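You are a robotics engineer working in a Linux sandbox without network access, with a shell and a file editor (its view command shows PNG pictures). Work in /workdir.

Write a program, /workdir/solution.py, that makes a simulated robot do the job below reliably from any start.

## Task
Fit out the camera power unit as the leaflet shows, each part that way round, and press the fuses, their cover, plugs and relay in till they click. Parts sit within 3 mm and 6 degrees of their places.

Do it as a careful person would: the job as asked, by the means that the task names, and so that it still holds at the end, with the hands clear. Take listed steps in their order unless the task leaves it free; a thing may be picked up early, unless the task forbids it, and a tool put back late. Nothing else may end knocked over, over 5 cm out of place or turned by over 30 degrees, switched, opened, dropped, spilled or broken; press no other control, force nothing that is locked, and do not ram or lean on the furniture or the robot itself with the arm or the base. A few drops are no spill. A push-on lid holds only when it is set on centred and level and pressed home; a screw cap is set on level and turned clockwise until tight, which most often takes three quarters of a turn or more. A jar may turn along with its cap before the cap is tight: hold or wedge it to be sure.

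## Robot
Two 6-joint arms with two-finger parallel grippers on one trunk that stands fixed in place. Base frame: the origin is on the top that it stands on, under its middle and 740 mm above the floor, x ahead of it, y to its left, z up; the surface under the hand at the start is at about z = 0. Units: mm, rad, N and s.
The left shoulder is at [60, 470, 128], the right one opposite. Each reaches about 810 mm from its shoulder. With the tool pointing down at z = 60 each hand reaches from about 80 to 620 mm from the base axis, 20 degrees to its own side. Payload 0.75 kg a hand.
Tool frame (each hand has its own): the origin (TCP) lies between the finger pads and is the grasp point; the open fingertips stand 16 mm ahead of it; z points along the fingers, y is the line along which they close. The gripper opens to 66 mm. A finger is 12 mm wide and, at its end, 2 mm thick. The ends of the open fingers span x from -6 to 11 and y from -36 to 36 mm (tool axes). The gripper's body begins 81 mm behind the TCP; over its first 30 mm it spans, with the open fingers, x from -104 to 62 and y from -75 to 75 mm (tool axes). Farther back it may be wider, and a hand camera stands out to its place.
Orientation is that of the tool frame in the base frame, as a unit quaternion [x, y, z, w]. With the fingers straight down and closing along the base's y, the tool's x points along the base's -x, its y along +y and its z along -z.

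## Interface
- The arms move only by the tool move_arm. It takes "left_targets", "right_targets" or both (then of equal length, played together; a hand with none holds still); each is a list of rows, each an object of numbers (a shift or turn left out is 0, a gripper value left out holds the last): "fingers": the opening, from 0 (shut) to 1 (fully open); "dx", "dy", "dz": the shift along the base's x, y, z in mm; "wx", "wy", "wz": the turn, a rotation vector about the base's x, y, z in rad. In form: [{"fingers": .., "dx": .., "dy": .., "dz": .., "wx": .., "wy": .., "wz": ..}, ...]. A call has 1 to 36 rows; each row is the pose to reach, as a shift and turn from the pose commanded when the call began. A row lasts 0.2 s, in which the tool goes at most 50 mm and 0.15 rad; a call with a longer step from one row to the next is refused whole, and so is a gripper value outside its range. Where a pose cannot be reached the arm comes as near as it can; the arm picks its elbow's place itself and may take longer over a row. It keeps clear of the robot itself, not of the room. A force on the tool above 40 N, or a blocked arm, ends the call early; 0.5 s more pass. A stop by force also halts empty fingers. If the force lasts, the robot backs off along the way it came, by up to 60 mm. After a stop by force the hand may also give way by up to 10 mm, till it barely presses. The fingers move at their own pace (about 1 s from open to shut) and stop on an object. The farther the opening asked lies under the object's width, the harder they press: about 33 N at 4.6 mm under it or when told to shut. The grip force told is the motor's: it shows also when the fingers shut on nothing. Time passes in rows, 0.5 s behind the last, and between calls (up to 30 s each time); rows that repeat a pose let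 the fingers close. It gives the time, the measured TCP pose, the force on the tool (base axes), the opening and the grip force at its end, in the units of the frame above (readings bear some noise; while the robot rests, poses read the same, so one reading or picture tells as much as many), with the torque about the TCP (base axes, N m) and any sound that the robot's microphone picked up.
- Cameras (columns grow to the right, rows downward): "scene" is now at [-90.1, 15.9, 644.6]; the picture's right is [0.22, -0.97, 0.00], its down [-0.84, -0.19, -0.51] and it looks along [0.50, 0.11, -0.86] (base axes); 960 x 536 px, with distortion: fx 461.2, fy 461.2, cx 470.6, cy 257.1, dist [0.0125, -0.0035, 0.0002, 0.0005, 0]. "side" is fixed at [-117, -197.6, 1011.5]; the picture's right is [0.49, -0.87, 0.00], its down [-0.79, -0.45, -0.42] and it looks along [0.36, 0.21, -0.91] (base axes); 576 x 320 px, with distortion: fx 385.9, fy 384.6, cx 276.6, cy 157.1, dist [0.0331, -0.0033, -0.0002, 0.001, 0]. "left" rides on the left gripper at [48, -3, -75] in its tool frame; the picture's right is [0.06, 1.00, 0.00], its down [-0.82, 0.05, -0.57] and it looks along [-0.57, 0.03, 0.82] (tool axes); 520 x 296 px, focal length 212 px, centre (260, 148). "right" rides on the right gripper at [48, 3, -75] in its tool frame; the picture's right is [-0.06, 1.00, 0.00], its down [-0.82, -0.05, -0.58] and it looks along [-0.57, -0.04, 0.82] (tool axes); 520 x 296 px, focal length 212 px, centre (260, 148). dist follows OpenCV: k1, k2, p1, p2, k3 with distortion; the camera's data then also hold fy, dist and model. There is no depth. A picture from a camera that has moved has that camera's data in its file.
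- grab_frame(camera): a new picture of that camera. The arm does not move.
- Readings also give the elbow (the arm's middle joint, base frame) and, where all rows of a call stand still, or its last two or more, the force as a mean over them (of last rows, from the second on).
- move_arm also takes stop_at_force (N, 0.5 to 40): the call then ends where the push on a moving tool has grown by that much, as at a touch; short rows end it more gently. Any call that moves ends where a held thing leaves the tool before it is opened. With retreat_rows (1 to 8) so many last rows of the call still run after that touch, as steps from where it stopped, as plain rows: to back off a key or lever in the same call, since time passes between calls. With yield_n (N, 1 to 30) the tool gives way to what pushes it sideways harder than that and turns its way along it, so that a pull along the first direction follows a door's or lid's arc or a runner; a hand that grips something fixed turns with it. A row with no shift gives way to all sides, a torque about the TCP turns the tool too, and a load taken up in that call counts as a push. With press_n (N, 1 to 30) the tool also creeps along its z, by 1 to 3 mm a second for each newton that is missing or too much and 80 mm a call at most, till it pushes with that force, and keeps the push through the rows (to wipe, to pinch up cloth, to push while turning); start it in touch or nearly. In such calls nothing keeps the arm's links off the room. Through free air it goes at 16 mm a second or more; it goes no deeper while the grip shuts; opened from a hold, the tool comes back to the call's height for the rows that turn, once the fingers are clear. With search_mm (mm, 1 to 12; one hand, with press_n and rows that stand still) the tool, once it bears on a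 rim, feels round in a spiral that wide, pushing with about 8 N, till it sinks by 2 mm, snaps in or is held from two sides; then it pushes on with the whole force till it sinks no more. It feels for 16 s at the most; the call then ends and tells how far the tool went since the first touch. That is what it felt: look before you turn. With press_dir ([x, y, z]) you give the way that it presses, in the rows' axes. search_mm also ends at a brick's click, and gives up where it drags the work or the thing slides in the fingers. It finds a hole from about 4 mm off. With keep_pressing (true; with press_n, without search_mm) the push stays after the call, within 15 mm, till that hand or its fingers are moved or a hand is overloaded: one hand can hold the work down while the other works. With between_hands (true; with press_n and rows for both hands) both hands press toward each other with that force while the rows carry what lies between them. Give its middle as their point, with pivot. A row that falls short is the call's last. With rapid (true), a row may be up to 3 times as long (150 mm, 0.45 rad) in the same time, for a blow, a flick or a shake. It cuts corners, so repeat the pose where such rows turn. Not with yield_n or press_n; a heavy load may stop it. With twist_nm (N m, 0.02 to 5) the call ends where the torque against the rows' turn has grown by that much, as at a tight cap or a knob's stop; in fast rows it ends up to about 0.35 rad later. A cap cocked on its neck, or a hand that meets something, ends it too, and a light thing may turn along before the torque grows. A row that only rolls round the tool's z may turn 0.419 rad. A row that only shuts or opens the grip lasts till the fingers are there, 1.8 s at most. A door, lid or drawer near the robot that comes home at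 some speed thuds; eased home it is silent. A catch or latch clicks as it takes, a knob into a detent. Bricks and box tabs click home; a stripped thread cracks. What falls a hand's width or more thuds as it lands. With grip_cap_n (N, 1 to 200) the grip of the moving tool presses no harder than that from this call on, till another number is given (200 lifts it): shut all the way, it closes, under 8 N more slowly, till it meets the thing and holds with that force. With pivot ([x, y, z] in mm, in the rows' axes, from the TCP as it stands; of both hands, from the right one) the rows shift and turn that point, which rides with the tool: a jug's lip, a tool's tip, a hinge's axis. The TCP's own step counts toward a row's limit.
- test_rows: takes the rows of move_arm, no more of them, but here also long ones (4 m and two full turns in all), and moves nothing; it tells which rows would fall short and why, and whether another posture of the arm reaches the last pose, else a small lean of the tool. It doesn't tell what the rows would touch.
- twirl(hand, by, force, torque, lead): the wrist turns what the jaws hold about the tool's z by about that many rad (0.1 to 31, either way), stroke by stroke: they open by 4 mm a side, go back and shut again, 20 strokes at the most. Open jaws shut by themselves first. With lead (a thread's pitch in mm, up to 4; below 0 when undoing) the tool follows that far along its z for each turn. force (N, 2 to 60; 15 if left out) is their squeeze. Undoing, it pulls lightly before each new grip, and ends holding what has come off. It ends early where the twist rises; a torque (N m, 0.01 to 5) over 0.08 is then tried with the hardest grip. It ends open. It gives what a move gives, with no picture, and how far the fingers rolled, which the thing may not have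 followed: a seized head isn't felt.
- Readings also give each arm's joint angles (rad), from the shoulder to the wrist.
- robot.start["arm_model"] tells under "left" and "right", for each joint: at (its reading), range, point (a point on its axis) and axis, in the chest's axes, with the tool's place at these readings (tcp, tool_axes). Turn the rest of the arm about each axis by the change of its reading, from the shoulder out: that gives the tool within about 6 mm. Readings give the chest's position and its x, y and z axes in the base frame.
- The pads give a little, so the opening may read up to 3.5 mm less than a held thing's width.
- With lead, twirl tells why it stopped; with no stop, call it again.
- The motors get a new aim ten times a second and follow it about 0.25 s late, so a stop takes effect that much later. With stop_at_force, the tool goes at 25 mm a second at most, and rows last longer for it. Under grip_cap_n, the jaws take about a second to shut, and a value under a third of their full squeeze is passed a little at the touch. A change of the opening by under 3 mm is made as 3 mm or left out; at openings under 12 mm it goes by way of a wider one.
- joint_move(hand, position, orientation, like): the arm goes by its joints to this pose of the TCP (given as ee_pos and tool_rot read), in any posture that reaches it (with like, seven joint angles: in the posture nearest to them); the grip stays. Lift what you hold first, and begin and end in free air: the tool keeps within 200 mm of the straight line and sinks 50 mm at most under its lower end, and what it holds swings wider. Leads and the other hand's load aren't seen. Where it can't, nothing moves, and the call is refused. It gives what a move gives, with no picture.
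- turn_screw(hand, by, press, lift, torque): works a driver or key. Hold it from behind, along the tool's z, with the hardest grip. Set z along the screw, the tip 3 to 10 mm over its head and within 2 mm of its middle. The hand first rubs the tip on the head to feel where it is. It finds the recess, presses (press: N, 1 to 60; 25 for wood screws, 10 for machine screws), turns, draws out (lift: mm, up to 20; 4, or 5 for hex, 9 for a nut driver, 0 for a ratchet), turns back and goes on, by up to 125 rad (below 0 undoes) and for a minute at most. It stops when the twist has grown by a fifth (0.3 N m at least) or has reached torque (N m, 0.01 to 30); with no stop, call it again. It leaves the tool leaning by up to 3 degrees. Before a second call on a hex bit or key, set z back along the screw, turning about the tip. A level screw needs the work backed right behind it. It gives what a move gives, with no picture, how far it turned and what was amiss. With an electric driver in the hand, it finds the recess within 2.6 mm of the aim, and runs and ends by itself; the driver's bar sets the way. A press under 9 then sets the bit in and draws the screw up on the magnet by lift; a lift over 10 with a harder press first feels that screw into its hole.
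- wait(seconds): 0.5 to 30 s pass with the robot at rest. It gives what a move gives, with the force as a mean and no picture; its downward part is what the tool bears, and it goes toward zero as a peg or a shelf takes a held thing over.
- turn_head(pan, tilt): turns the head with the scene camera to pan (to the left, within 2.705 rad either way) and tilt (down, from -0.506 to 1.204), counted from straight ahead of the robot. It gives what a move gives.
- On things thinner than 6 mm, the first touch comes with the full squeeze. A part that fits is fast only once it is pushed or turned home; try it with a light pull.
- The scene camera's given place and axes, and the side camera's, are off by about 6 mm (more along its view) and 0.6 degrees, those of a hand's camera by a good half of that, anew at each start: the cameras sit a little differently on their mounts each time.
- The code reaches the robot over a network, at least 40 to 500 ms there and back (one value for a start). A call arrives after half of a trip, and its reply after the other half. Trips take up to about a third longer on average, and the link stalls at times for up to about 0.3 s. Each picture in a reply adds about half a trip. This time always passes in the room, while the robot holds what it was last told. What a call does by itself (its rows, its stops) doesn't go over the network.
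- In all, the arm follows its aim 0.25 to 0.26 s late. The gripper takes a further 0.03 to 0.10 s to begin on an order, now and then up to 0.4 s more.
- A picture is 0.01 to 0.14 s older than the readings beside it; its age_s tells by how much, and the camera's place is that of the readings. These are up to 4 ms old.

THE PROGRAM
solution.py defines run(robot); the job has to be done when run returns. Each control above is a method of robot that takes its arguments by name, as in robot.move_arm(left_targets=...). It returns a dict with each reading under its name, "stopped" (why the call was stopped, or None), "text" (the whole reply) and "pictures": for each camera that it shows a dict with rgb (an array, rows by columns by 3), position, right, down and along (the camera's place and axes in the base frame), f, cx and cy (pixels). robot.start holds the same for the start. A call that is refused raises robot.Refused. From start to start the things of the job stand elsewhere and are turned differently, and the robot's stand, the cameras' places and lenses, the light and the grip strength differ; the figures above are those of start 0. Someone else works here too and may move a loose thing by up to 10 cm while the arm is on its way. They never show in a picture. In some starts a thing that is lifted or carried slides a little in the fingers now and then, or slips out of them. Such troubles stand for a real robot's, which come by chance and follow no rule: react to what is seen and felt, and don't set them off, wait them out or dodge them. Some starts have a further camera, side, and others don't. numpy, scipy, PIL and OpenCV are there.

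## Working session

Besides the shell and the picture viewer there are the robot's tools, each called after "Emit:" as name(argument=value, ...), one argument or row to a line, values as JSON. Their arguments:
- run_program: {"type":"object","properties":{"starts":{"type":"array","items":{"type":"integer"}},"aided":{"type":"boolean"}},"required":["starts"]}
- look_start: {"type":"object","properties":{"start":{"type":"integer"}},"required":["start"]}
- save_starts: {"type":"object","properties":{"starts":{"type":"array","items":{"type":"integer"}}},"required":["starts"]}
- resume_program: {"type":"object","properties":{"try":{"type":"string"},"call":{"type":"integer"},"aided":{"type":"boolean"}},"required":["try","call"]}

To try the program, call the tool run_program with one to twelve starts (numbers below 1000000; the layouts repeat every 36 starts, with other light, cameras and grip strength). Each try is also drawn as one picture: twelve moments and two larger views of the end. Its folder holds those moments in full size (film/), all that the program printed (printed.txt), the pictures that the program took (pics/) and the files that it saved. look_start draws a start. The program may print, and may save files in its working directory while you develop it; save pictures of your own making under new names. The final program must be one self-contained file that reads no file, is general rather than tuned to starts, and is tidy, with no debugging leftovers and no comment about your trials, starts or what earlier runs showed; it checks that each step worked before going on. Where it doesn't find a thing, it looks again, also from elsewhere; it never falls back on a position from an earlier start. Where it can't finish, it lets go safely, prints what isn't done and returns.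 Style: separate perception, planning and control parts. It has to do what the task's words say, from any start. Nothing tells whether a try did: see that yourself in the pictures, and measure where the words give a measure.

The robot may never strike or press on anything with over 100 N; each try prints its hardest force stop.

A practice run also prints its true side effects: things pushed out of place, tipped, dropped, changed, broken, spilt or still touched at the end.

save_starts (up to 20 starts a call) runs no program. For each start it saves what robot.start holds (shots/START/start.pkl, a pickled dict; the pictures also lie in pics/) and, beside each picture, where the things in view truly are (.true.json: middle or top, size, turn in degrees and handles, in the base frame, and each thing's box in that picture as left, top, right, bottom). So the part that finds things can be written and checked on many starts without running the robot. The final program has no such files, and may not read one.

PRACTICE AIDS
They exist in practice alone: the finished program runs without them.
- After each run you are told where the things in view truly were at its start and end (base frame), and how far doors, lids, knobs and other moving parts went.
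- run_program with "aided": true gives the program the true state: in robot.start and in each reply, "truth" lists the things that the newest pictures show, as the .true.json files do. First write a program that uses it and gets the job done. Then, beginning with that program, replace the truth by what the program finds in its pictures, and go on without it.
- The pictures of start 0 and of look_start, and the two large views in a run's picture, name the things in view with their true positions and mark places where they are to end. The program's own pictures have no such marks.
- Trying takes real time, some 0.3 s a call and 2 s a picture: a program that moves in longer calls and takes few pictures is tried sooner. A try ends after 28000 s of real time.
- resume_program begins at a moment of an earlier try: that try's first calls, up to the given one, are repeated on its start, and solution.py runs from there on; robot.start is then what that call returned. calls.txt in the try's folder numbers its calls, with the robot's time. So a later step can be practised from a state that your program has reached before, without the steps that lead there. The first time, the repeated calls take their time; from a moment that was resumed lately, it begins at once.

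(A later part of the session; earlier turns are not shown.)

```bash
cd /workdir; cat src/10_geometry.py src/20_kinematics.py src/30_shapes.py
```

```text
"""Fits out the camera power unit: supply, battery, fuses, fuse cover, plugs and relay.

The file is made of five parts: geometry and models, perception, planning, control, and the job.
Lengths are in mm and angles in rad; a pose is a 4 x 4 matrix, in the base frame unless said otherwise.
"""
from dataclasses import dataclass, field

import cv2
import numpy as np
from scipy.optimize import least_squares
from scipy.spatial.transform import Rotation

cv2.setNumThreads(1)
DEG = np.pi / 180


# ======================================================================================
# Geometry and models
# ======================================================================================

def make_pose(position=(0, 0, 0), rotation=None):
    pose = np.eye(4)
    pose[:3, 3] = position
    if rotation is not None:
        pose[:3, :3] = rotation
    return pose


def shift(x=0.0, y=0.0, z=0.0):
    return make_pose((x, y, z))


def turn(axis, angle):
    """The turn about axis 0, 1 or 2, as a pose."""
    pose, (i, j) = np.eye(4), ((axis + 1) % 3, (axis + 2) % 3)
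    pose[i, i] = pose[j, j] = np.cos(angle)
    pose[j, i] = np.sin(angle)
    pose[i, j] = -pose[j, i]
    return pose


def inverse(pose):
    return make_pose(-pose[:3, :3].T @ pose[:3, 3], pose[:3, :3].T)


def apply(pose, points):
    return np.asarray(points, float) @ pose[:3, :3].T + pose[:3, 3]


def moved(pose, step):
    """The pose after a shift and a turn about its own origin, both in base axes."""
    return make_pose(pose[:3, 3] + step[:3], cv2.Rodrigues(np.array(step[3:], float))[0] @ pose[:3, :3])


def step_between(start, end):
    """The step with which `moved` takes start to end."""
    return np.r_[end[:3, 3] - start[:3, 3], Rotation.from_matrix(end[:3, :3] @ start[:3, :3].T).as_rotvec()]


def heading(vector):
    return np.arctan2(vector[1], vector[0])


def unit(vector):
    return vector / np.maximum(np.linalg.norm(vector, axis=-1, keepdims=True), 1e-9)


def skew(v):
    return np.array([[0, -v[2], v[1]], [v[2], 0, -v[0]], [-v[1], v[0], 0]])


def belief(shifts, turns, axes=np.eye(3)):
    """The information matrix of a pose that is known to these deviations along and about the axes."""
    frame = np.kron(np.eye(2), axes)
    return frame @ np.diag(1 / np.r_[np.ones(3) * shifts, np.ones(3) * turns] ** 2) @ frame.T


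def held_at(information, lever):
    """The information about a pose, given that about a point which lies at this lever from its origin."""
    carry = np.eye(6)
    carry[:3, 3:] = -skew(lever)
    return carry.T @ information @ carry


def eased(rows):
    return (1 - np.cos(np.linspace(0, np.pi, rows + 1)[1:])) / 2


DOWN = turn(1, np.pi)


JOINT_LIMITS = np.array([[-3.05, 3.05], [-1.8, 1.22], [0.035, 3.1], [-3.05, 3.05], [-1.83, 2.19], [-3.05, 3.05]])
UPPER_ARM, FOREARM, HAND = np.array([59.55, 0.0, 300.0]), 300.0, 199.74
FLANGE = turn(1, np.pi / 2)
FULL_GAP = 66.0


class Kinematics:
    """One arm: where its motors say the tool is, and where the tool truly is once the errors are known.

    The errors are six joint offsets, the give of four joints under gravity, a step of the
    tool on the wrist and a step of the arm's foot.
    """

    ERROR_SIZES = np.r_[0.03, 0.03, 0.03, 0.06, 0.05, 0.06, 0.001, 0.002, 0.008, 0.008,
                        0.6, 0.6, 0.8, 0.006, 0.006, 0.006, 1.0, 1.0, 1.0, 0.002, 0.002, 0.002]
    USUAL_ERRORS = np.r_[np.zeros(6), 0.0, -0.002, -0.007, -0.005, np.zeros(12)]

    def __init__(self, side):
        self.sign = -1 if side == "left" else 1
        self.foot = shift(60.0, -470.0 * self.sign, 127.9)
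        along, right = unit(np.array([-0.575, -0.0342 * self.sign, 0.8175])), np.array([-0.06 * self.sign, 0.998, 0.0])
        right = unit(right - along * (right @ along))
        self.read_mount = make_pose((48.0, 2.8 * self.sign, -74.9 + 0.6 * (self.sign > 0)),
                                    np.c_[right, np.cross(along, right), along])
        self.mount = self.read_mount
        self.errors = self.USUAL_ERRORS

    def note_camera(self, tool, place):
        """Takes in how far the camera's given place stands out along its view."""
        out = apply(inverse(tool @ self.read_mount), place)[2]
        self.mount = self.read_mount = self.read_mount @ shift(z=out * (abs(out) > 1))

    def frames(self, q):
        """The poses of the six joints and of the tool."""
        steps = (turn(2, self.sign * q[0]), turn(1, q[1]), shift(*UPPER_ARM) @ turn(1, q[2] - np.pi / 2),
                 shift(FOREARM) @ turn(0, self.sign * q[3]), turn(1, q[4]), turn(0, self.sign * q[5]),
                 shift(HAND) @ FLANGE)
        frames = [self.foot @ steps[0]]
        for step in steps[1:]:
            frames.append(frames[-1] @ step)
        return frames

    def read_pose(self, q):
        return self.frames(q)[-1]

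    def jacobian(self, q):
        frames = np.array(self.frames(q))
        axes = frames[range(6), :3, (2, 1, 1, 0, 1, 0)] * np.array([self.sign, 1, 1, self.sign, 1, self.sign])[:, None]
        return np.c_[np.cross(axes, frames[6, :3, 3] - frames[:6, :3, 3]), axes].T

    def read_joints(self, pose):
        """The joint angles, elbow up and wrist bent down, at which this pose is read; None out of reach."""
        wrist = pose[:3, 3] - HAND * pose[:3, 2] - self.foot[:3, 3]
        reach, upper, crook = np.linalg.norm(wrist), np.linalg.norm(UPPER_ARM), np.arctan2(UPPER_ARM[0], UPPER_ARM[2])
        if not 20 < reach < upper + FOREARM:
            return None
        shoulder = np.arccos(wrist[2] / reach) - crook
        shoulder -= np.arccos((upper ** 2 + reach ** 2 - FOREARM ** 2) / (2 * upper * reach))
        elbow = np.pi + crook - np.arccos((upper ** 2 + FOREARM ** 2 - reach ** 2) / (2 * upper * FOREARM))
        hand = (turn(2, heading(wrist)) @ turn(1, shoulder + elbow - np.pi / 2)).T @ pose @ FLANGE.T
        return np.array([self.sign * heading(wrist), shoulder, elbow, self.sign * np.arctan2(hand[1, 0], -hand[2, 0]),
                         np.arccos(np.clip(hand[0, 0], -1, 1)), self.sign * np.arctan2(hand[0, 1], hand[0, 2])])

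    @staticmethod
    def weight_torques(q):
        """About what gravity puts on each joint, in N m."""
        slope = q[1] + q[2] - np.pi / 2
        to_elbow, to_wrist = 0.3 * np.sin(q[1]) + 0.06 * np.cos(q[1]), 0.3 * np.cos(slope)
        hand = 0.79 * (np.cos(slope) * np.cos(q[4]) - np.sin(slope) * np.cos(q[3]) * np.sin(q[4]))
        roll = -0.79 * np.cos(slope) * np.sin(q[3]) * np.sin(q[4])
        pitch = 0.79 * (np.cos(slope) * np.cos(q[3]) * np.cos(q[4]) - np.sin(slope) * np.sin(q[4]))
        return np.array([0.0, 23.3 * to_elbow + 13.7 * to_wrist + hand, 13.7 * to_wrist + hand, roll, pitch, 0.0])

    def _joint_errors(self, q, errors):
        return errors[:6] + np.r_[0, errors[6:10], 0] * self.weight_torques(q)

    def true_pose(self, q, errors=None):
        errors = self.errors if errors is None else errors
        arm = inverse(self.foot) @ self.read_pose(q + self._joint_errors(q, errors))
        return moved(self.foot, errors[16:]) @ arm @ moved(np.eye(4), errors[10:16])

    def true_joints(self, pose):
        """The joint readings at which the tool truly has this pose; None out of reach."""
        arm = inverse(moved(self.foot, self.errors[16:])) @ pose @ inverse(moved(np.eye(4), self.errors[10:16]))
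        q = self.read_joints(self.foot @ arm)
        if q is None:
            return None
        return q - self._joint_errors(q - self._joint_errors(q, self.errors), self.errors)

    def move_foot(self, change):
        self.errors = np.r_[self.errors[:16], step_between(self.foot, change @ moved(self.foot, self.errors[16:]))]

TABLE, WHITE, STEEL, BLACK = (185, 185, 185), (235, 235, 232), (190, 188, 178), (62, 62, 64)
GREEN, ORANGE, BLUE, RED = (70, 180, 85), (235, 120, 35), (50, 100, 205), (215, 45, 45)
WOOD, BOARD_GREEN, PAPER, GREY = (215, 160, 105), (45, 125, 65), (320, 316, 300), (135, 137, 140)
FUSE_COLOURS = {"purple": (140, 70, 195), "pink": (235, 120, 165), "orange": (235, 140, 50), "red": RED}
OPPONENT = np.array([[0.2, 0.2, 0.2], [0.7, -0.7, 0.0], [0.4, 0.4, -0.8]])


def corners_of(bounds):
    return bounds[np.indices((2, 2, 2)).reshape(3, -1).T, range(3)]


class Shape:
    """A thing as coloured boxes, with points spread along their edges; its upright faces are darker by `shade`."""

    def __init__(self, boxes, spacing=3.0, shade=0.58):
        self.shade = shade
        self.low, self.high, colours = (np.array(column, float) for column in zip(*boxes))
        self.colours = colours @ OPPONENT.T
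        self.bounds = np.array([self.low.min(0), self.high.max(0)])
        self.centre, self.size = self.bounds.mean(0), self.bounds[1] - self.bounds[0]
        self.corners = corners_of(self.bounds)
        points, tangents = [], []
        for low, high in zip(self.low, self.high):
            size = high - low
            for axis in np.flatnonzero(size > 0.8 * spacing):
                spare = min(1.0, size[axis] / 4)
                count = max(1, round((size[axis] - 2) / (spacing * (1 + size[axis] / 40))))
                length, (i, j) = (size[axis] - 2 * spare) / count, ((axis + 1) % 3, (axis + 2) % 3)
                for u in {high[i], low[i] if size[i] > 0.3 else high[i]}:
                    for v in {high[j], low[j] if size[j] > 0.3 else high[j]}:
                        line = np.empty((count, 3))
                        line[:, i], line[:, j], line[:, axis] = u, v, low[axis] + spare + (np.arange(count) + 0.5) * length
                        points.append(line)
                        tangents.append(np.tile(np.eye(3)[axis] * length / 2, (count, 1)))
        self.points, self.tangents = np.vstack(points), np.vstack(tangents)

    def cast(self, origin, rays):
        """For each ray: how far it gets, the box that it meets and the axis of that face."""
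        slopes = (1 / np.where(abs(rays) < 1e-9, 1e-9, rays)).astype("f4").T[:, :, None]
        first = slopes * (self.low - origin).astype("f4").T[:, None]
        second = slopes * (self.high - origin).astype("f4").T[:, None]
        entries = np.minimum(first, second)
        depth = entries.max(0)
        depth[(depth > np.maximum(first, second).min(0)) | (depth < 0)] = np.inf
        each, nearest = np.arange(len(rays)), depth.argmin(1)
        return depth[each, nearest], nearest, entries[:, each, nearest].argmax(0)

    def distances(self, points):
        beyond = np.maximum(self.low - points[:, None], points[:, None] - self.high)
        return (np.linalg.norm(np.maximum(beyond, 0), axis=2) + np.minimum(beyond.max(2), 0)).min(1)


def resting(shape, rotation):
    """The pose of a thing that rests on the table over the origin, turned like this."""
    pose = rotation @ shift(*-shape.centre)
    return shift(z=-apply(pose, shape.corners)[:, 2].min()) @ pose


def box(x, y, size_x, size_y, bottom, top, colour):
    return [((x - size_x / 2, y - size_y / 2, bottom), (x + size_x / 2, y + size_y / 2, top), colour)]


def pocket(x, y, size_x, size_y, wall, bottom, floor, top, colour):
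    boxes = box(x, y, size_x, size_y, bottom, floor, np.multiply(colour, 0.85))
    for side in (-0.5, 0.5):
        boxes += box(x + side * (size_x + wall), y, wall, size_y + 2 * wall, bottom, top, colour)
        boxes += box(x, y + side * (size_y + wall), size_x, wall, bottom, top, colour)
    return boxes


CHANNELS = (91.0, 57.0, 23.0, -11.0)


def chassis_shape():
    board = 10.5
    boxes = pocket(0, 0, 194, 244, 3, 0, 5.6, 18, (222, 220, 210)) + box(-41, 0, 97.6, 229.6, 9, board, BOARD_GREEN)
    boxes += pocket(56.1, 60, 52.7, 99.6, 4.1, 5, 6.3, 16, BLACK) + pocket(56.1, -60, 43.6, 97.4, 4.1, 5, 6.3, 16, BLACK)
    boxes += pocket(-30, -76, 28.7, 28.7, 3.5, board, 13.0, 22.4, BLACK)
    boxes += box(-28, 40, 3, 126, board, 22.6, BLACK) + box(-4, 40, 3, 126, board, 22.6, BLACK)
    boxes += box(-16, 40, 21, 124, board, 12.6, (35, 35, 35))
    ends = [103.0] + [y + side for y in CHANNELS for side in (3.1, -3.1)] + [-23.0]
    for left, right in zip(ends[::2], ends[1::2]):
        boxes += box(-16, (left + right) / 2, 21, left - right, board, 22.6, BLACK)
    for y, colour in zip(CHANNELS, FUSE_COLOURS.values()):
        boxes += box(-42, y, 12.9, 22.9, board, board + 0.1, colour)
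        boxes += pocket(-66, y, 9.8, 15.1, 2.6, board, 12.6, 20.6, (95, 195, 105))
    return Shape(boxes, 3.6)


def stand_shape():
    boxes = box(0, 0, 110, 160, 0, 6, WOOD)
    return Shape(boxes + box(-32, 0, 28, 151, 6, 15, GREY) + box(32, 0, 18, 151, 6, 12.8, GREY))


def fuse_shape(colour):
    boxes = box(0, 0, 5, 19, 6.5, 19, colour) + box(0, 0, 5.1, 3.4, 11.9, 17.5, np.add(colour, WHITE) / 2)
    for side in (-1, 1):
        boxes += box(0, 4.6 * side, 0.8, 5, 0, 6.5, STEEL) + box(0, 7.1 * side, 1.8, 2.3, 19, 19.1, STEEL)
    return Shape(boxes, 2.0)


def plug_shape():
    boxes = box(0, 0, 12, 15.5, 8.3, 22.2, GREEN) + box(0, 0, 9, 13.7, 0, 8.3, GREEN)
    for y in (-3.9, 3.9):
        boxes += box(0, y, 4.6, 5, 22.2, 22.3, (30, 30, 30))
        boxes += box(-4, y, 2.5, 4.6, 22.2, 23, ORANGE) + box(4, y, 2.5, 4.6, 22.2, 23, ORANGE)
    return Shape(boxes, 2.0)


def relay_shape():
    boxes = box(0, 0, 28, 28, 0, 36, BLUE) + box(0, 0, 28.1, 28.1, 12.3, 13.1, (15, 20, 40))
    return Shape(boxes + box(0, 0, 12.6, 12.6, 36, 36.1, WHITE), 2.5)


def supply_shape(fine):
    boxes = box(-7.3, 0, 84, 51.4, 0, 33.4, WHITE) + box(42, 0, 15, 51.4, 0, 15, WHITE) + box(42.5, 0, 12, 42, 15, 25.5, ORANGE)
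    if not fine:
        return Shape(boxes + box(-7.3, 0, 75, 43, 33.4, 33.5, (175, 175, 172)), shade=0.35)
    for row, column in np.ndindex(8, 14):
        boxes += box(-43.3 + 5.32 * column + 2.7 * (row % 2), 19.9 - 5.68 * row, 3.1, 3.1, 33.4, 33.5, (50, 50, 50))
    return Shape(boxes, shade=0.35)


def battery_shape():
    boxes = box(0, 0, 97, 43, 0, 52, BLACK) + box(0, -21.5, 80, 0.2, 10, 42, WHITE)
    for y, colour in ((-12, RED), (12, BLUE)):
        boxes += box(39.5, y, 12.5, 14, 52, 52.2, colour)
    return Shape(boxes)


def cover_shape():
    return Shape(box(0, 0, 133, 34, 0, 28, (104, 122, 138)), shade=0.08)


def leaflet_shape():
    """The sheet with its title and its nine pictures; it stands upright here and faces -x."""
    boxes = box(30, 0, 60, 420, 0, 298, PAPER)
    for y, width, bottom, top, grey in ((45, 286, 276, 294, 150), (126, 77, 198, 238, 90), (-18, 87, 185, 223, 190),
                                        (-115, 85, 185, 227, 160), (128, 80, 110, 155, 190), (-5, 80, 110, 155, 190),
                                        (-138, 80, 110, 155, 190), (148, 95, 10, 73, 190), (-5, 100, 23, 80, 100),
                                        (-136, 82, 12, 81, 110)):
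        boxes += box(0, y, 0.2, width, bottom, top, (grey, grey, grey))
    return Shape(boxes)


CHASSIS, STAND, LEAFLET = chassis_shape(), stand_shape(), leaflet_shape()
LEAFLET_LEAN = turn(1, 27 * DEG)


@dataclass(eq=False)
class Kind:
    """A kind of part. It stands on z = 0 of its own frame, and the first box of its shape is what is gripped.

    Its rim is how far above its seat it first meets the chassis, and its entry how far above its seat it
    may be let go. It is spotted by the colour of its marker box, and measured by its fine shape.
    """
    name: str
    shape: Shape
    ways_round: int
    grip_depth: float
    rim: float
    entry: float
    clicks: bool = True
    marker: int = 0
    fine: Shape = None

    def __post_init__(self):
        self.fine = self.fine or self.shape
        self.small, self.thin = self.shape.size.max() < 50, self.shape.size.min() < 8
        self.colour = np.linalg.solve(OPPONENT, self.shape.colours[self.marker])


@dataclass(eq=False)
class Thing:
    shape: Shape
    pose: np.ndarray = None
    doubt: float = 0.0

    @property
    def centre(self):
        return apply(self.pose, self.shape.centre)


@dataclass(eq=False)
class Part(Thing):
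    kind: Kind = None
    seat: np.ndarray = None
    seated: bool = False
    clicked: bool = False
    done: bool = False
    last_seen: np.ndarray = None


def parts_in_order():
    """The leaflet's steps: each part with its seat in the chassis."""
    def part(kind, x, y, z, degrees):
        return Part(kind.shape, kind=kind, seat=shift(x, y, z) @ turn(2, degrees * DEG))

    supply = Kind("supply", supply_shape(False), 1, 18.0, 10.0, 0.0, False, 2, supply_shape(True))
    plug = Kind("plug", plug_shape(), 2, 10.5, 7.5, 3.0)
    fuses = [Kind(f"{name} fuse", fuse_shape(colour), 2, 7.0, 10.0, 2.0) for name, colour in FUSE_COLOURS.items()]
    return [part(supply, 56.1, 60, 6, 90),
            part(Kind("battery", battery_shape(), 1, 22.0, 10.0, 0.0, False), 56.1, -60, 6, -90),
            *(part(fuse, -16, y, 12.6, 90) for fuse, y in zip(fuses, CHANNELS)),
            part(Kind("fuse cover", cover_shape(), 2, 14.0, 12.1, 3.0), -16, 40, 10.5, 90),
            *(part(plug, -66, y, 12.6, 0) for y in CHANNELS),
            part(Kind("relay", relay_shape(), 4, 18.0, 9.4, 3.0), -30, -76, 13.0, 0)]


def fixtures():
    """The robot's post and the feet of its arms."""
    post = Shape(box(0, 0, 94, 56, 0, 45, BLACK) + box(0, 0, 56, 94, 0, 45, BLACK) + box(0, 0, 78, 78, 0, 60, BLACK)
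                 + box(0, 0, 56, 56, 60, 110, BLACK) + box(-18, 0, 76, 44, 110, 200, BLACK) + box(-55, 0, 90, 44, 200, 340, BLACK))
    foot = Shape(box(0, 0, 205, 100, 0, 22, BLACK) + box(0, 0, 100, 205, 0, 22, BLACK) + box(0, 0, 160, 160, 0, 22, BLACK)
                 + box(-30, 0, 180, 110, 22, 85, BLACK))
    return [Thing(post, np.eye(4), 3.0), Thing(foot, shift(60, 470), 3.0), Thing(foot, shift(60, -470), 3.0)]
```

```bash
cd /workdir; cat src/40_vision.py src/42_hand.py src/44_parts.py
```

```text
# ======================================================================================
# Perception
# ======================================================================================

class Picture:
    """A picture without distortion, as brightness and two colour differences that are zero on the table."""

    def __init__(self, colours, focal, centre, pose, hidden=None):
        self.colours, self.focal, self.centre, self.pose = colours, focal, centre, pose
        self.hidden = np.zeros(colours.shape[:2], bool) if hidden is None else hidden

    @classmethod
    def develop(cls, shot):
        rgb, centre = np.asarray(shot["rgb"], "f4"), np.array([shot["cx"], shot["cy"]]) - 0.5
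        if shot.get("dist") is not None:
            lens = np.array([[shot["f"], 0, centre[0]], [0, shot.get("fy", shot["f"]), centre[1]], [0, 0, 1]])
            pinhole = np.array([[shot["f"], 0, centre[0]], [0, shot["f"], centre[1]], [0, 0, 1]])
            rgb = cv2.undistort(rgb, lens, np.array(shot["dist"], float), None, pinhole)
        pixels = rgb[::3, ::3].reshape(-1, 3)
        grey = (pixels.min(1) > 0.72 * pixels.max(1)) & (pixels.min(1) > 90) & (pixels.max(1) < 252)
        if grey.sum() > 200:
            pixels = pixels[grey]
            pixels = pixels[pixels.sum(1) >= np.median(pixels.sum(1))]
            tint = np.median(pixels / pixels.mean(1, keepdims=True), axis=0)
            rgb = np.minimum(rgb / tint, 255 / tint.max())
        axes = Rotation.from_matrix(np.c_[shot["right"], shot["down"], shot["along"]]).as_matrix()
        return cls((rgb @ OPPONENT.T).astype("f4"), shot["f"], centre, make_pose(shot["position"], axes))

    def project(self, points):
        """The pixels and depths of points."""
        local = (np.asarray(points, float) - self.pose[:3, 3]) @ self.pose[:3, :3]
        return local[..., :2] / np.maximum(local[..., 2:], 1) * self.focal + self.centre, local[..., 2]

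    def rays(self, pixels):
        slopes = (np.asarray(pixels, float) - self.centre) / self.focal
        return slopes @ self.pose[:3, :2].T + self.pose[:3, 2]

    def point_at(self, pixels, height):
        """Where the rays of these pixels come down to a height."""
        rays = self.rays(pixels)
        return self.pose[:3, 3] + rays * (height - self.pose[2, 3]) / np.minimum(rays[..., 2:], -1e-3)

    def shows(self, points, margin=3):
        pixels, depth = self.project(points)
        limit = np.array(self.hidden.shape[::-1]) - 1
        inside = (depth > 20) & np.all((pixels >= margin) & (pixels <= limit - margin), axis=-1)
        pixels = np.clip(np.round(pixels), 0, limit).astype(int)
        return inside & ~self.hidden[pixels[..., 1], pixels[..., 0]]

    def sample(self, pixels, image=None):
        image = self.colours if image is None else image
        if not len(pixels):
            return np.zeros(pixels.shape[:-1] + image.shape[2:])
        values = cv2.remap(image, pixels.reshape(len(pixels), -1, 2).astype("f4"), None, cv2.INTER_LINEAR,
                           borderMode=cv2.BORDER_REPLICATE)
        return values.reshape(pixels.shape[:-1] + image.shape[2:])

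    def crop(self, pixel, half, zoom):
        """The square of 2 * half + 1 pixels round a pixel, after zooming; what is hidden looks like table."""
        offsets = np.arange(-half, half + 1) / zoom
        grid = pixel + np.stack(np.meshgrid(offsets, offsets), -1)
        source = cv2.GaussianBlur(self.colours, (0, 0), 0.45 / zoom) if zoom < 0.8 else self.colours
        colours = self.sample(grid, source)
        hidden = self.sample(grid, np.pad(self.hidden[1:-1, 1:-1], 1, constant_values=True).astype("f4")) > 0.5
        if not hidden.all():
            colours[hidden] = np.percentile(colours[~hidden, 0], 60), 0, 0
        return Picture(colours, self.focal * zoom, (self.centre - pixel) * zoom + half, self.pose, hidden)

    def mask_of(self, things, margin=3):
        """The pixels that the things fill; a thing of few boxes goes by each box, any other by its bounds."""
        mask = np.zeros(self.hidden.shape, "u1")
        for thing in things:
            shape = thing.shape
            for bounds in np.stack([shape.low, shape.high], 1) if len(shape.low) < 7 else [shape.bounds]:
                pixels, depth = self.project(apply(thing.pose, corners_of(bounds)))
                if depth.min() > 5:
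                    cv2.fillConvexPoly(mask, cv2.convexHull(np.round(pixels).astype("i4")), 1)
        return cv2.dilate(mask, np.ones((2 * margin + 1,) * 2)) > 0

    def without(self, things):
        """The same picture with these things hidden."""
        return Picture(self.colours, self.focal, self.centre, self.pose, self.hidden | self.mask_of(things))

    def render(self, shape, pose, pixels):
        """The depths and colours that a thing on the table would give these pixels."""
        depth, hit, face = shape.cast(apply(inverse(pose), self.pose[:3, 3]), self.rays(pixels) @ pose[:3, :3])
        colours = shape.colours[hit] * (1 - shape.shade * (1 - abs(pose[2, face])))[:, None]
        colours[np.isinf(depth)] = OPPONENT @ TABLE
        return depth, colours

    def slopes(self, pose, points, normals):
        """How far the points' pixels go along the normals, for each part of a step of the thing's pose."""
        pixels, depth = self.project(points)
        sideways = np.c_[normals * self.focal, -np.sum(normals * (pixels - self.centre), 1)] / depth[:, None]
        sideways = sideways @ self.pose[:3, :3].T
        return np.c_[sideways, np.cross(points - pose[:3, 3], sideways)]


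def match_looks(picture, shape, poses, reach, width=44):
    """Draws the thing at each pose and slides it by up to reach over the picture; gives (likeness, pose) for each."""
    pixel, depth = picture.project(np.mean([apply(pose, shape.centre) for pose in poses], axis=0))
    scale = picture.focal / max(depth, 50)
    zoom = min(2.0, width / (np.linalg.norm(shape.size) * scale))
    slide = int(reach * scale * zoom) + 2
    view = picture.crop(pixel, width + slide, zoom)
    found = []
    for pose in poses:
        corners = view.project(apply(pose, shape.corners))[0]
        low = np.clip(corners.min(0) - 3, slide, 2 * width + slide - 4).astype(int)
        high = np.clip(corners.max(0) + 5, low + 4, 2 * width + slide + 1).astype(int)
        grid = np.stack(np.meshgrid(np.arange(low[0], high[0]), np.arange(low[1], high[1])), -1)
        depth, colours = view.render(shape, pose, grid.reshape(-1, 2))
        drawing = cv2.GaussianBlur(colours.reshape(grid.shape[:2] + (3,)).astype("f4"), (0, 0), 0.6 * max(1, zoom))
        outline = cv2.dilate(np.isfinite(depth).reshape(grid.shape[:2]).astype("f4"), np.ones((7, 7)))
        window = view.colours[low[1] - slide:high[1] + slide, low[0] - slide:high[0] + slide]
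        scores = cv2.matchTemplate(window, drawing, cv2.TM_CCOEFF_NORMED, mask=outline)
        _, score, _, best = cv2.minMaxLoc(np.nan_to_num(scores, nan=-1, posinf=-1, neginf=-1))
        centre = apply(pose, shape.centre)
        pixel, depth = view.project(centre)
        ray = view.rays(pixel + best - slide)
        level = ray[2] < -0.35 * np.linalg.norm(ray)
        there = view.point_at(pixel + best - slide, centre[2]) if level else view.pose[:3, 3] + ray * depth
        found.append((score, shift(*(there - centre)) @ pose))
    return found


@dataclass
class Edges:
    """Points of a thing's edges in one picture, the way across each, and the change of colour that way."""
    points: np.ndarray
    normals: np.ndarray
    tangents: np.ndarray
    contrasts: np.ndarray

    def only(self, chosen):
        return Edges(self.points[chosen], self.normals[chosen], self.tangents[chosen], self.contrasts[chosen])


def visible_edges(picture, shape, pose):
    """The edge points that the picture can show, with their pixels and what the drawing has across each."""
    points = apply(pose, shape.points)
    keep = np.flatnonzero(picture.shows(points))
    pixels, depth = picture.project(points[keep])
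    tangents = picture.project(points[keep] + shape.tangents[keep] @ pose[:3, :3].T)[0] - pixels
    front = (picture.render(shape, pose, pixels)[0] > depth - 0.5) & (np.linalg.norm(tangents, axis=1) > 0.4)
    pixels, tangents = pixels[front], tangents[front]
    normals = unit(tangents[:, ::-1] * [1, -1])
    drawn = [picture.render(shape, pose, pixels + normals * gap) for gap in (-1.8, -0.25, 0.25, 1.8)]
    return Edges(shape.points[keep[front]], normals, tangents, drawn[2][1] - drawn[1][1]), pixels, *zip(*drawn)


def lone(colours):
    """Where the drawing has a clear edge with no other close beside it."""
    before, contrast, after = np.linalg.norm(np.diff(colours, axis=0), axis=2)
    return (contrast > 9) & (np.maximum(before, after) < 0.35 * contrast)


def drawn_edges(picture, shape, pose):
    """The edges with the contrasts that the thing has on the table."""
    edges, _, _, colours = visible_edges(picture, shape, pose)
    return edges.only(lone(colours))


def edges_in_clutter(picture, shape, pose):
    """The edges with the contrasts that the thing has against what the picture shows behind it."""
    edges, pixels, depths, colours = visible_edges(picture, shape, pose)
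    for depth, colour, gap in zip(depths, colours, (-3, -3, 3, 3)):
        colour[np.isinf(depth)] = picture.sample(pixels + edges.normals * gap)[np.isinf(depth)]
    edges.contrasts = colours[2] - colours[1]
    return edges.only(lone(colours))


def edges_as_seen(picture, shape, pose):
    """All edges, each with the contrast that the picture has there: glare and bare metal turn any other round."""
    edges, pixels, depths, colours = visible_edges(picture, shape, pose)
    for depth, colour in zip(depths, colours):
        colour[np.isinf(depth)] = 300, 0, 0
    edges.contrasts = picture.sample(pixels + 1.2 * edges.normals) - picture.sample(pixels - 1.2 * edges.normals)
    return edges.only(lone(colours))


def find_edges(picture, pixels, edges, reach):
    """Looks across each expected edge: where the picture's own edge is, and how strong."""
    offsets = np.arange(-reach - 1.5, reach + 1.51, 0.5)
    across = offsets[:, None, None] * edges.normals[:, None, None]
    along = np.linspace(-0.9, 0.9, 5)[:, None] * edges.tangents[:, None, None]
    profile = np.einsum("noac,nc->no", picture.sample(pixels[:, None, None] + across + along), unit(edges.contrasts)) / 5
    rise = (profile[:, 4:] - profile[:, :-4] + profile[:, 3:-1] - profile[:, 1:-3]) / 3
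    peaks = (rise[:, 1:-1] > rise[:, :-2]) & (rise[:, 1:-1] >= rise[:, 2:])
    enough = 0.5 * np.linalg.norm(edges.contrasts, axis=1, keepdims=True)
    scores = np.where(peaks, np.minimum(rise[:, 1:-1], enough) * np.exp(-1.4 * (offsets[3:-3] / reach) ** 2), -1)
    each, best = np.arange(len(pixels)), scores.argmax(1)
    before, peak, after = (rise[each, best + i] for i in range(3))
    offset = offsets[3:-3][best] + np.clip(0.25 * (before - after) / np.minimum(before - 2 * peak + after, -1e-6), -0.5, 0.5)
    return pixels + edges.normals * offset[:, None], np.where(scores.max(1) > 0, peak, 0)


@dataclass
class Fit:
    pose: np.ndarray
    information: np.ndarray = field(default_factory=lambda: np.zeros((6, 6)))
    share: float = 0.0
    count: int = 0


def fit_edges(pictures, shape, pose, prior, reaches=(4, 3, 2, 2), expect=drawn_edges, anchor=None):
    """Moves the thing till its edges lie on those of the pictures; share tells how many of them then do."""
    start, fit = pose if anchor is None else anchor, Fit(pose)
    for reach in reaches:
        seen = []
        for picture in pictures:
            edges = expect(picture, shape, pose)
            if len(edges.points):
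                seen.append((picture, edges, *find_edges(picture, picture.project(apply(pose, edges.points))[0], edges, reach)))
        if not seen:
            return Fit(pose)
        strength = np.concatenate([entry[3] for entry in seen])
        for _ in range(4):
            misses, slopes = [], []
            for picture, edges, pixels, _ in seen:
                points = apply(pose, edges.points)
                misses.append(np.sum((pixels - picture.project(points)[0]) * edges.normals, 1))
                slopes.append(picture.slopes(pose, points, edges.normals))
            misses, slopes = np.concatenate(misses), np.vstack(slopes)
            weights = 4 * strength ** 2 / (strength ** 2 + 36) / (1 + (misses / (0.35 * reach)) ** 2) ** 2
            information = slopes.T @ (slopes * weights[:, None])
            pose = moved(pose, np.linalg.solve(information + prior,
                                               slopes.T @ (weights * misses) - prior @ step_between(start, pose)))
        agree = (abs(misses) < 0.8) & (strength > 3)
        fit = Fit(pose, information, float(agree.mean()), int(agree.sum()))
    return fit


def slide_edges(picture, shape, pose, reach, rolls=(0.0,)):
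    """The pose after the slide and roll of the whole picture, by up to reach pixels, that suits the edges best."""
    edges = drawn_edges(picture, shape, pose)
    if len(edges.points) < 10:
        return pose
    pixels, depth = picture.project(apply(pose, edges.points))
    smooth, steps = cv2.GaussianBlur(picture.colours, (0, 0), 1.8), np.arange(-reach, reach + 1, 3.0)
    slides, enough = np.stack(np.meshgrid(steps, steps), -1).reshape(-1, 2), 0.3 * np.linalg.norm(edges.contrasts, axis=1) + 7
    options = []
    for roll in rolls:
        rolled = picture.centre + (pixels - picture.centre) @ turn(2, roll)[:2, :2].T
        ahead, behind = (picture.sample((rolled + gap * edges.normals)[:, None] + slides, smooth) for gap in (2, -2))
        scores = np.tanh(np.einsum("nsc,nc->ns", ahead - behind, unit(edges.contrasts)) / enough[:, None]).sum(0)
        options.append((scores.max(), roll, *slides[scores.argmax()]))
    _, roll, right, down = max(options)
    step = shift(*np.multiply((right, down), np.median(depth) / picture.focal)) @ turn(2, roll)
    return picture.pose @ step @ inverse(picture.pose) @ pose



def edge_evidence(picture, shape, pose):
    """For each of the thing's edge points, how clearly the picture has an edge that runs that way there: -1 to 1."""
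    edges = edges_as_seen(picture, shape, pose)
    along = unit(edges.tangents)[:, None]
    pixels = picture.project(apply(pose, edges.points))[0][:, None] + np.array([[-0.7], [0.0], [0.7]]) * edges.tangents[:, None]
    across, beside = (np.sum((picture.sample(pixels + 0.8 * way) - picture.sample(pixels - 0.8 * way)) ** 2, axis=2).mean(1)
                      for way in (edges.normals[:, None], along))
    return (across - beside) / (across + beside + 60)

FINGER_OUTLINE = np.array([[-18.0, 4.6, -30.0], [-1.4, -0.05, 15.0], [8.6, 0.2, 15.8], [15.3, 17.6, -20.0]])
FINGER_BULK = (np.array([[-27.0, 7.0, -55.0], [18.0, 24.0, -36.0], [22.0, 5.0, -36.0], [20.0, 30.0, -55.0]]),
               np.array([[x, y, z] for x, z in ((23.0, -38.0), (30.0, -52.0), (-27.0, -55.0), (10.0, -70.0)) for y in (7, 36)]))


def both_fingers(points, gap):
    return [(points + [0, gap / 2, 0]) * [1, side, 1] for side in (-1, 1)]


def finger_edges(picture, gap, pose):
    points, tangents, sides = [], [], []
    for side, outline in zip((-1, 1), both_fingers(FINGER_OUTLINE, gap)):
        for start, end, shares in zip(outline, outline[1:], (np.linspace(0.1, 0.93, 14), np.linspace(0.25, 0.75, 6),
                                                              np.linspace(0.06, 0.9, 14))):
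            points += [start + (end - start) * share for share in shares]
            tangents += [unit(end - start)] * len(shares)
            sides += [side] * len(shares)
    points = np.array(points)
    tangents = picture.project(apply(pose, points + tangents))[0] - picture.project(apply(pose, points))[0]
    normals = unit(tangents[:, ::-1] * [1, -1]) * np.array(sides)[:, None]
    return Edges(points, normals, tangents, np.tile([90.0, 0, 0], (len(points), 1)))


def find_mount(pictures, gap, read_mount):
    """Where the camera sits on the tool, from the open fingers, which stand still while all else blurs away."""
    still = Picture(np.mean([picture.colours for picture in pictures], axis=0), pictures[0].focal, pictures[0].centre, read_mount)
    steps = np.mgrid[-14:15, -10:11, -12:13:3].reshape(3, -1).T @ read_mount[:3, :3].T
    edges = finger_edges(still, gap, np.eye(4))
    pixels = still.project(edges.points + steps[:, None])[0]
    rise = still.sample(pixels + 3 * edges.normals)[..., 0] - still.sample(pixels - 3 * edges.normals)[..., 0]
    start = shift(*steps[np.tanh(rise / 25).sum(1).argmax()])
    fit = fit_edges([still], gap, start, belief(6, 0.006), (8, 5, 3, 3), expect=finger_edges)
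    return inverse(fit.pose) @ read_mount if fit.share > 0.6 else read_mount


def finger_mask(picture, mount, gap):
    mask = np.zeros(picture.hidden.shape, "u1")
    own = Picture(picture.colours, picture.focal, picture.centre, mount)
    for piece in (np.r_[FINGER_OUTLINE, FINGER_BULK[0]], FINGER_BULK[1]):
        for points in both_fingers(piece, gap):
            cv2.fillConvexPoly(mask, cv2.convexHull(np.round(own.project(points)[0]).astype("i4")), 1)
    return cv2.dilate(mask, np.ones((5, 5))) > 0


def solve_errors(kinematics, sightings, chassis):
    """The arm's errors and the chassis' pose that explain (joints, chassis from the camera, its spread) best."""
    def misses(unknown):
        errors, place = kinematics.USUAL_ERRORS + unknown[3:] * kinematics.ERROR_SIZES, place_of(unknown)
        return np.array([weigh @ step_between(place, kinematics.true_pose(q, errors) @ kinematics.mount @ seen)
                         for q, seen, weigh in sightings])

    def place_of(unknown):
        return moved(chassis, np.r_[unknown[:2] * 12, 0, 0, 0, unknown[2] * 0.03])

    def robust(unknown):
        each = misses(unknown)
        sizes = np.sum(each ** 2, axis=1, keepdims=True) + 1e-9
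        return np.r_[(each * np.sqrt(20 * np.log1p(sizes / 20) / sizes)).ravel(), unknown]

    start = np.r_[np.zeros(3), (kinematics.errors - kinematics.USUAL_ERRORS) / kinematics.ERROR_SIZES]
    start = least_squares(lambda unknown: np.r_[misses(unknown).ravel(), unknown], start, method="lm", max_nfev=80).x
    best = least_squares(robust, start, method="lm", max_nfev=160).x
    return kinematics.USUAL_ERRORS + best[3:] * kinematics.ERROR_SIZES, place_of(best), np.linalg.norm(misses(best), axis=1)


def sighting(picture, fit):
    """The chassis from the camera, and the weights of a miss: the fit's own spread and that of the arm."""
    lever = np.eye(6)
    lever[:3, 3:] = -skew(fit.pose[:3, 3] - picture.pose[:3, 3])
    spread = 3 * np.linalg.inv(fit.information + belief(30, 0.2)) + lever @ np.linalg.inv(belief(0.3, 0.0015)) @ lever.T
    return inverse(picture.pose) @ fit.pose, np.linalg.cholesky(np.linalg.inv(spread)).T


def calibrate(kinematics, shots, gap, chassis, covering):
    """Finds the camera's mount and the arm's errors from (joints, picture) pairs; gives the chassis' pose or None."""
    kinematics.mount = find_mount([picture for _, picture in shots], gap, kinematics.read_mount)
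    kept = []
    for reach, rolls in ((42, np.linspace(-0.12, 0.12, 9)), (9, (0.0,)), (0, (0.0,))):
        sightings = []
        for q, picture in shots:
            picture.pose = kinematics.true_pose(q) @ kinematics.mount
            picture.hidden = finger_mask(picture, kinematics.mount, gap) | picture.mask_of(covering, 3 + reach // 6)
            start = slide_edges(picture, CHASSIS, chassis, reach, rolls)
            fit = fit_edges([picture], CHASSIS, start, belief(15, 0.08), (9, 6, 4, 3, 2, 2) if reach > 9 else (4, 3, 2, 2))
            if fit.share > 0.6 and fit.count > 80:
                sightings.append((q, *sighting(picture, fit)))
        if not sightings:
            return None
        kinematics.errors, chassis, misses = solve_errors(kinematics, sightings, chassis)
        kept = misses[misses < 6]
        trace("calibration", reach, misses.round(1))  #dev
        if len(kept) == len(shots):
            break
    return chassis if len(kept) >= max(3, 0.65 * len(shots)) else None



def resting_poses(kind, degrees, every_way=True):
    """Poses over the origin in which a part may rest, so many degrees apart."""
    sides = [(turn(1, np.pi / 2), 360)] if kind.small else [(np.eye(4), 360 // kind.ways_round)]
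    if every_way and kind.small and not kind.thin:
        sides += [(np.eye(4), 360 // kind.ways_round), (DOWN, 360 // kind.ways_round)]
        sides += [(turn(0, np.pi / 2), 360)] * (kind.ways_round < 4)
    return [resting(kind.shape, turn(2, yaw * DEG) @ side) for side, span in sides for yaw in range(0, span, degrees)]


def crossing(pictures, points):
    """Where the cameras' lines of sight to these points come closest to each other."""
    normal, wanted = np.eye(3) * 1e-3, np.mean(points, axis=0) * 1e-3
    for picture, point in zip(pictures, points):
        ray = unit(point - picture.pose[:3, 3])
        normal, wanted = normal + np.eye(3) - np.outer(ray, ray), wanted + point - ray * (ray @ point)
    return np.linalg.solve(normal, wanted)


def likeness(picture, shape, pose):
    """How well the fine detail round a thing agrees with its drawing, from -1 to 1."""
    pixel, depth = picture.project(apply(pose, shape.centre))
    span = np.linalg.norm(shape.size) * picture.focal / max(depth, 50)
    zoom = min(2.0, 110 / span)
    view = picture.crop(pixel, int(0.6 * span * zoom) + 6, zoom)
    size = len(view.hidden)
    depth, drawing = view.render(shape, pose, np.indices((size, size))[::-1].reshape(2, -1).T)
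    mask = (cv2.dilate(np.isfinite(depth).reshape(size, size).astype("u1"), np.ones((7, 7))) > 0)
    mask &= cv2.dilate(view.hidden.astype("u1"), np.ones((5, 5))) == 0
    drawing = cv2.GaussianBlur(drawing.reshape(size, size, 3).astype("f4"), (0, 0), 0.6 * max(1, zoom))
    seen, drawn = (np.tanh((image - cv2.GaussianBlur(image, (0, 0), 3.5))[mask] / 14).ravel() for image in (view.colours, drawing))
    return float(seen @ drawn / (np.linalg.norm(seen) * np.linalg.norm(drawn) + 1e-6))


def recognise(pictures, kind, point, reach):
    """Finds a part near a point in pictures from several sides.

    Gives its likeness, its lead over the best pose that would be fitted another way round, and the fit.
    """
    shape, guesses = kind.shape, resting_poses(kind, 15 if kind.small else 8)
    guesses = [shift(point[0], point[1], max(0.0, point[2] - apply(guesses[0], shape.centre)[2])) @ guess for guess in guesses]
    matches = list(zip(*(match_looks(picture, shape, guesses, reach) for picture in pictures)))
    starts = []
    for match in sorted(matches, key=lambda match: -sum(score for score, _ in match)):
        centres = [apply(pose, shape.centre) for _, pose in match]
        pose = shift(*(crossing(pictures, centres) - centres[0])) @ match[0][1]
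        if all(np.linalg.norm(step_between(other, pose)[3:]) > 0.5 for other in starts):
            starts.append(pose)
        if len(starts) == 4:
            break

    def judge(start):
        fit = fit_edges(pictures, shape, start, belief(5, [0.12, 0.12, 0.2] if kind.small else [0.01, 0.01, 0.1]), (5, 4, 3, 2, 2))
        return np.mean([likeness(picture, shape, fit.pose) for picture in pictures]), fit

    options = [judge(start) for start in starts]
    best, body = max(options, key=lambda option: option[0])[1].pose, shift(*(shape.low[0] + shape.high[0]) / 2)
    options.append(judge(best @ body @ turn(int(abs(best[2, :3]).argmax()), np.pi) @ inverse(body)))
    score, fit = max(options, key=lambda option: option[0])
    alike = [fit.pose @ turn(2, 2 * np.pi * way / kind.ways_round) for way in range(kind.ways_round)]
    rivals = [other for other, rival in options if min(np.linalg.norm(step_between(pose, rival.pose)[3:]) for pose in alike) > 0.5]
    return score, score - max(rivals, default=0.0), fit


def fit_closely(picture, shape, pose, shifts, turns, axes=np.eye(3)):
    """A fit of a part in front of other things, near a pose whose body is known to these deviations."""
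    prior = held_at(belief(shifts, turns, axes), pose[:3, :3] @ (shape.low[0] + shape.high[0]) / 2)
    fit = fit_edges([picture], shape, pose, prior, (5, 4, 3, 2), edges_in_clutter)
    return fit_edges([picture], shape, fit.pose, prior, (2, 2), edges_as_seen, pose)


def evidence(picture, shape, pose):
    """How clearly the picture has the thing's edges at this pose, from -1 to 1."""
    each = edge_evidence(picture, shape, pose)
    return float(each.sum() / (len(each) + 5))


def fit_held(picture, tool, shape, held, doubt, ways):
    """Where a held part is, and whether it has slid: it lies flat on the pads, and may have gone any of these ways."""
    def attempt(slide, doubt, swing):
        start = shift(*slide) @ tool @ inverse(held)
        pose = fit_closely(picture, shape, start, [doubt, 0.4, doubt], [0.01, swing, 0.01], tool[:3, :3]).pose
        drift = np.linalg.norm(apply(pose, shape.centre) - apply(start, shape.centre))
        return evidence(picture, shape, pose) - 0.1 * max(0.0, drift - 1.5), pose

    score, pose = attempt(np.zeros(3), doubt, 0.02)
    if score < 0.4:
        slid = max((attempt(way * length, 1.0, 0.05) for way in ways for length in (-4, 3, 5.5, 8, 11)), key=lambda fit: fit[0])
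        if slid[0] > score + 0.18:
            return slid[1], True
    return pose, False
```

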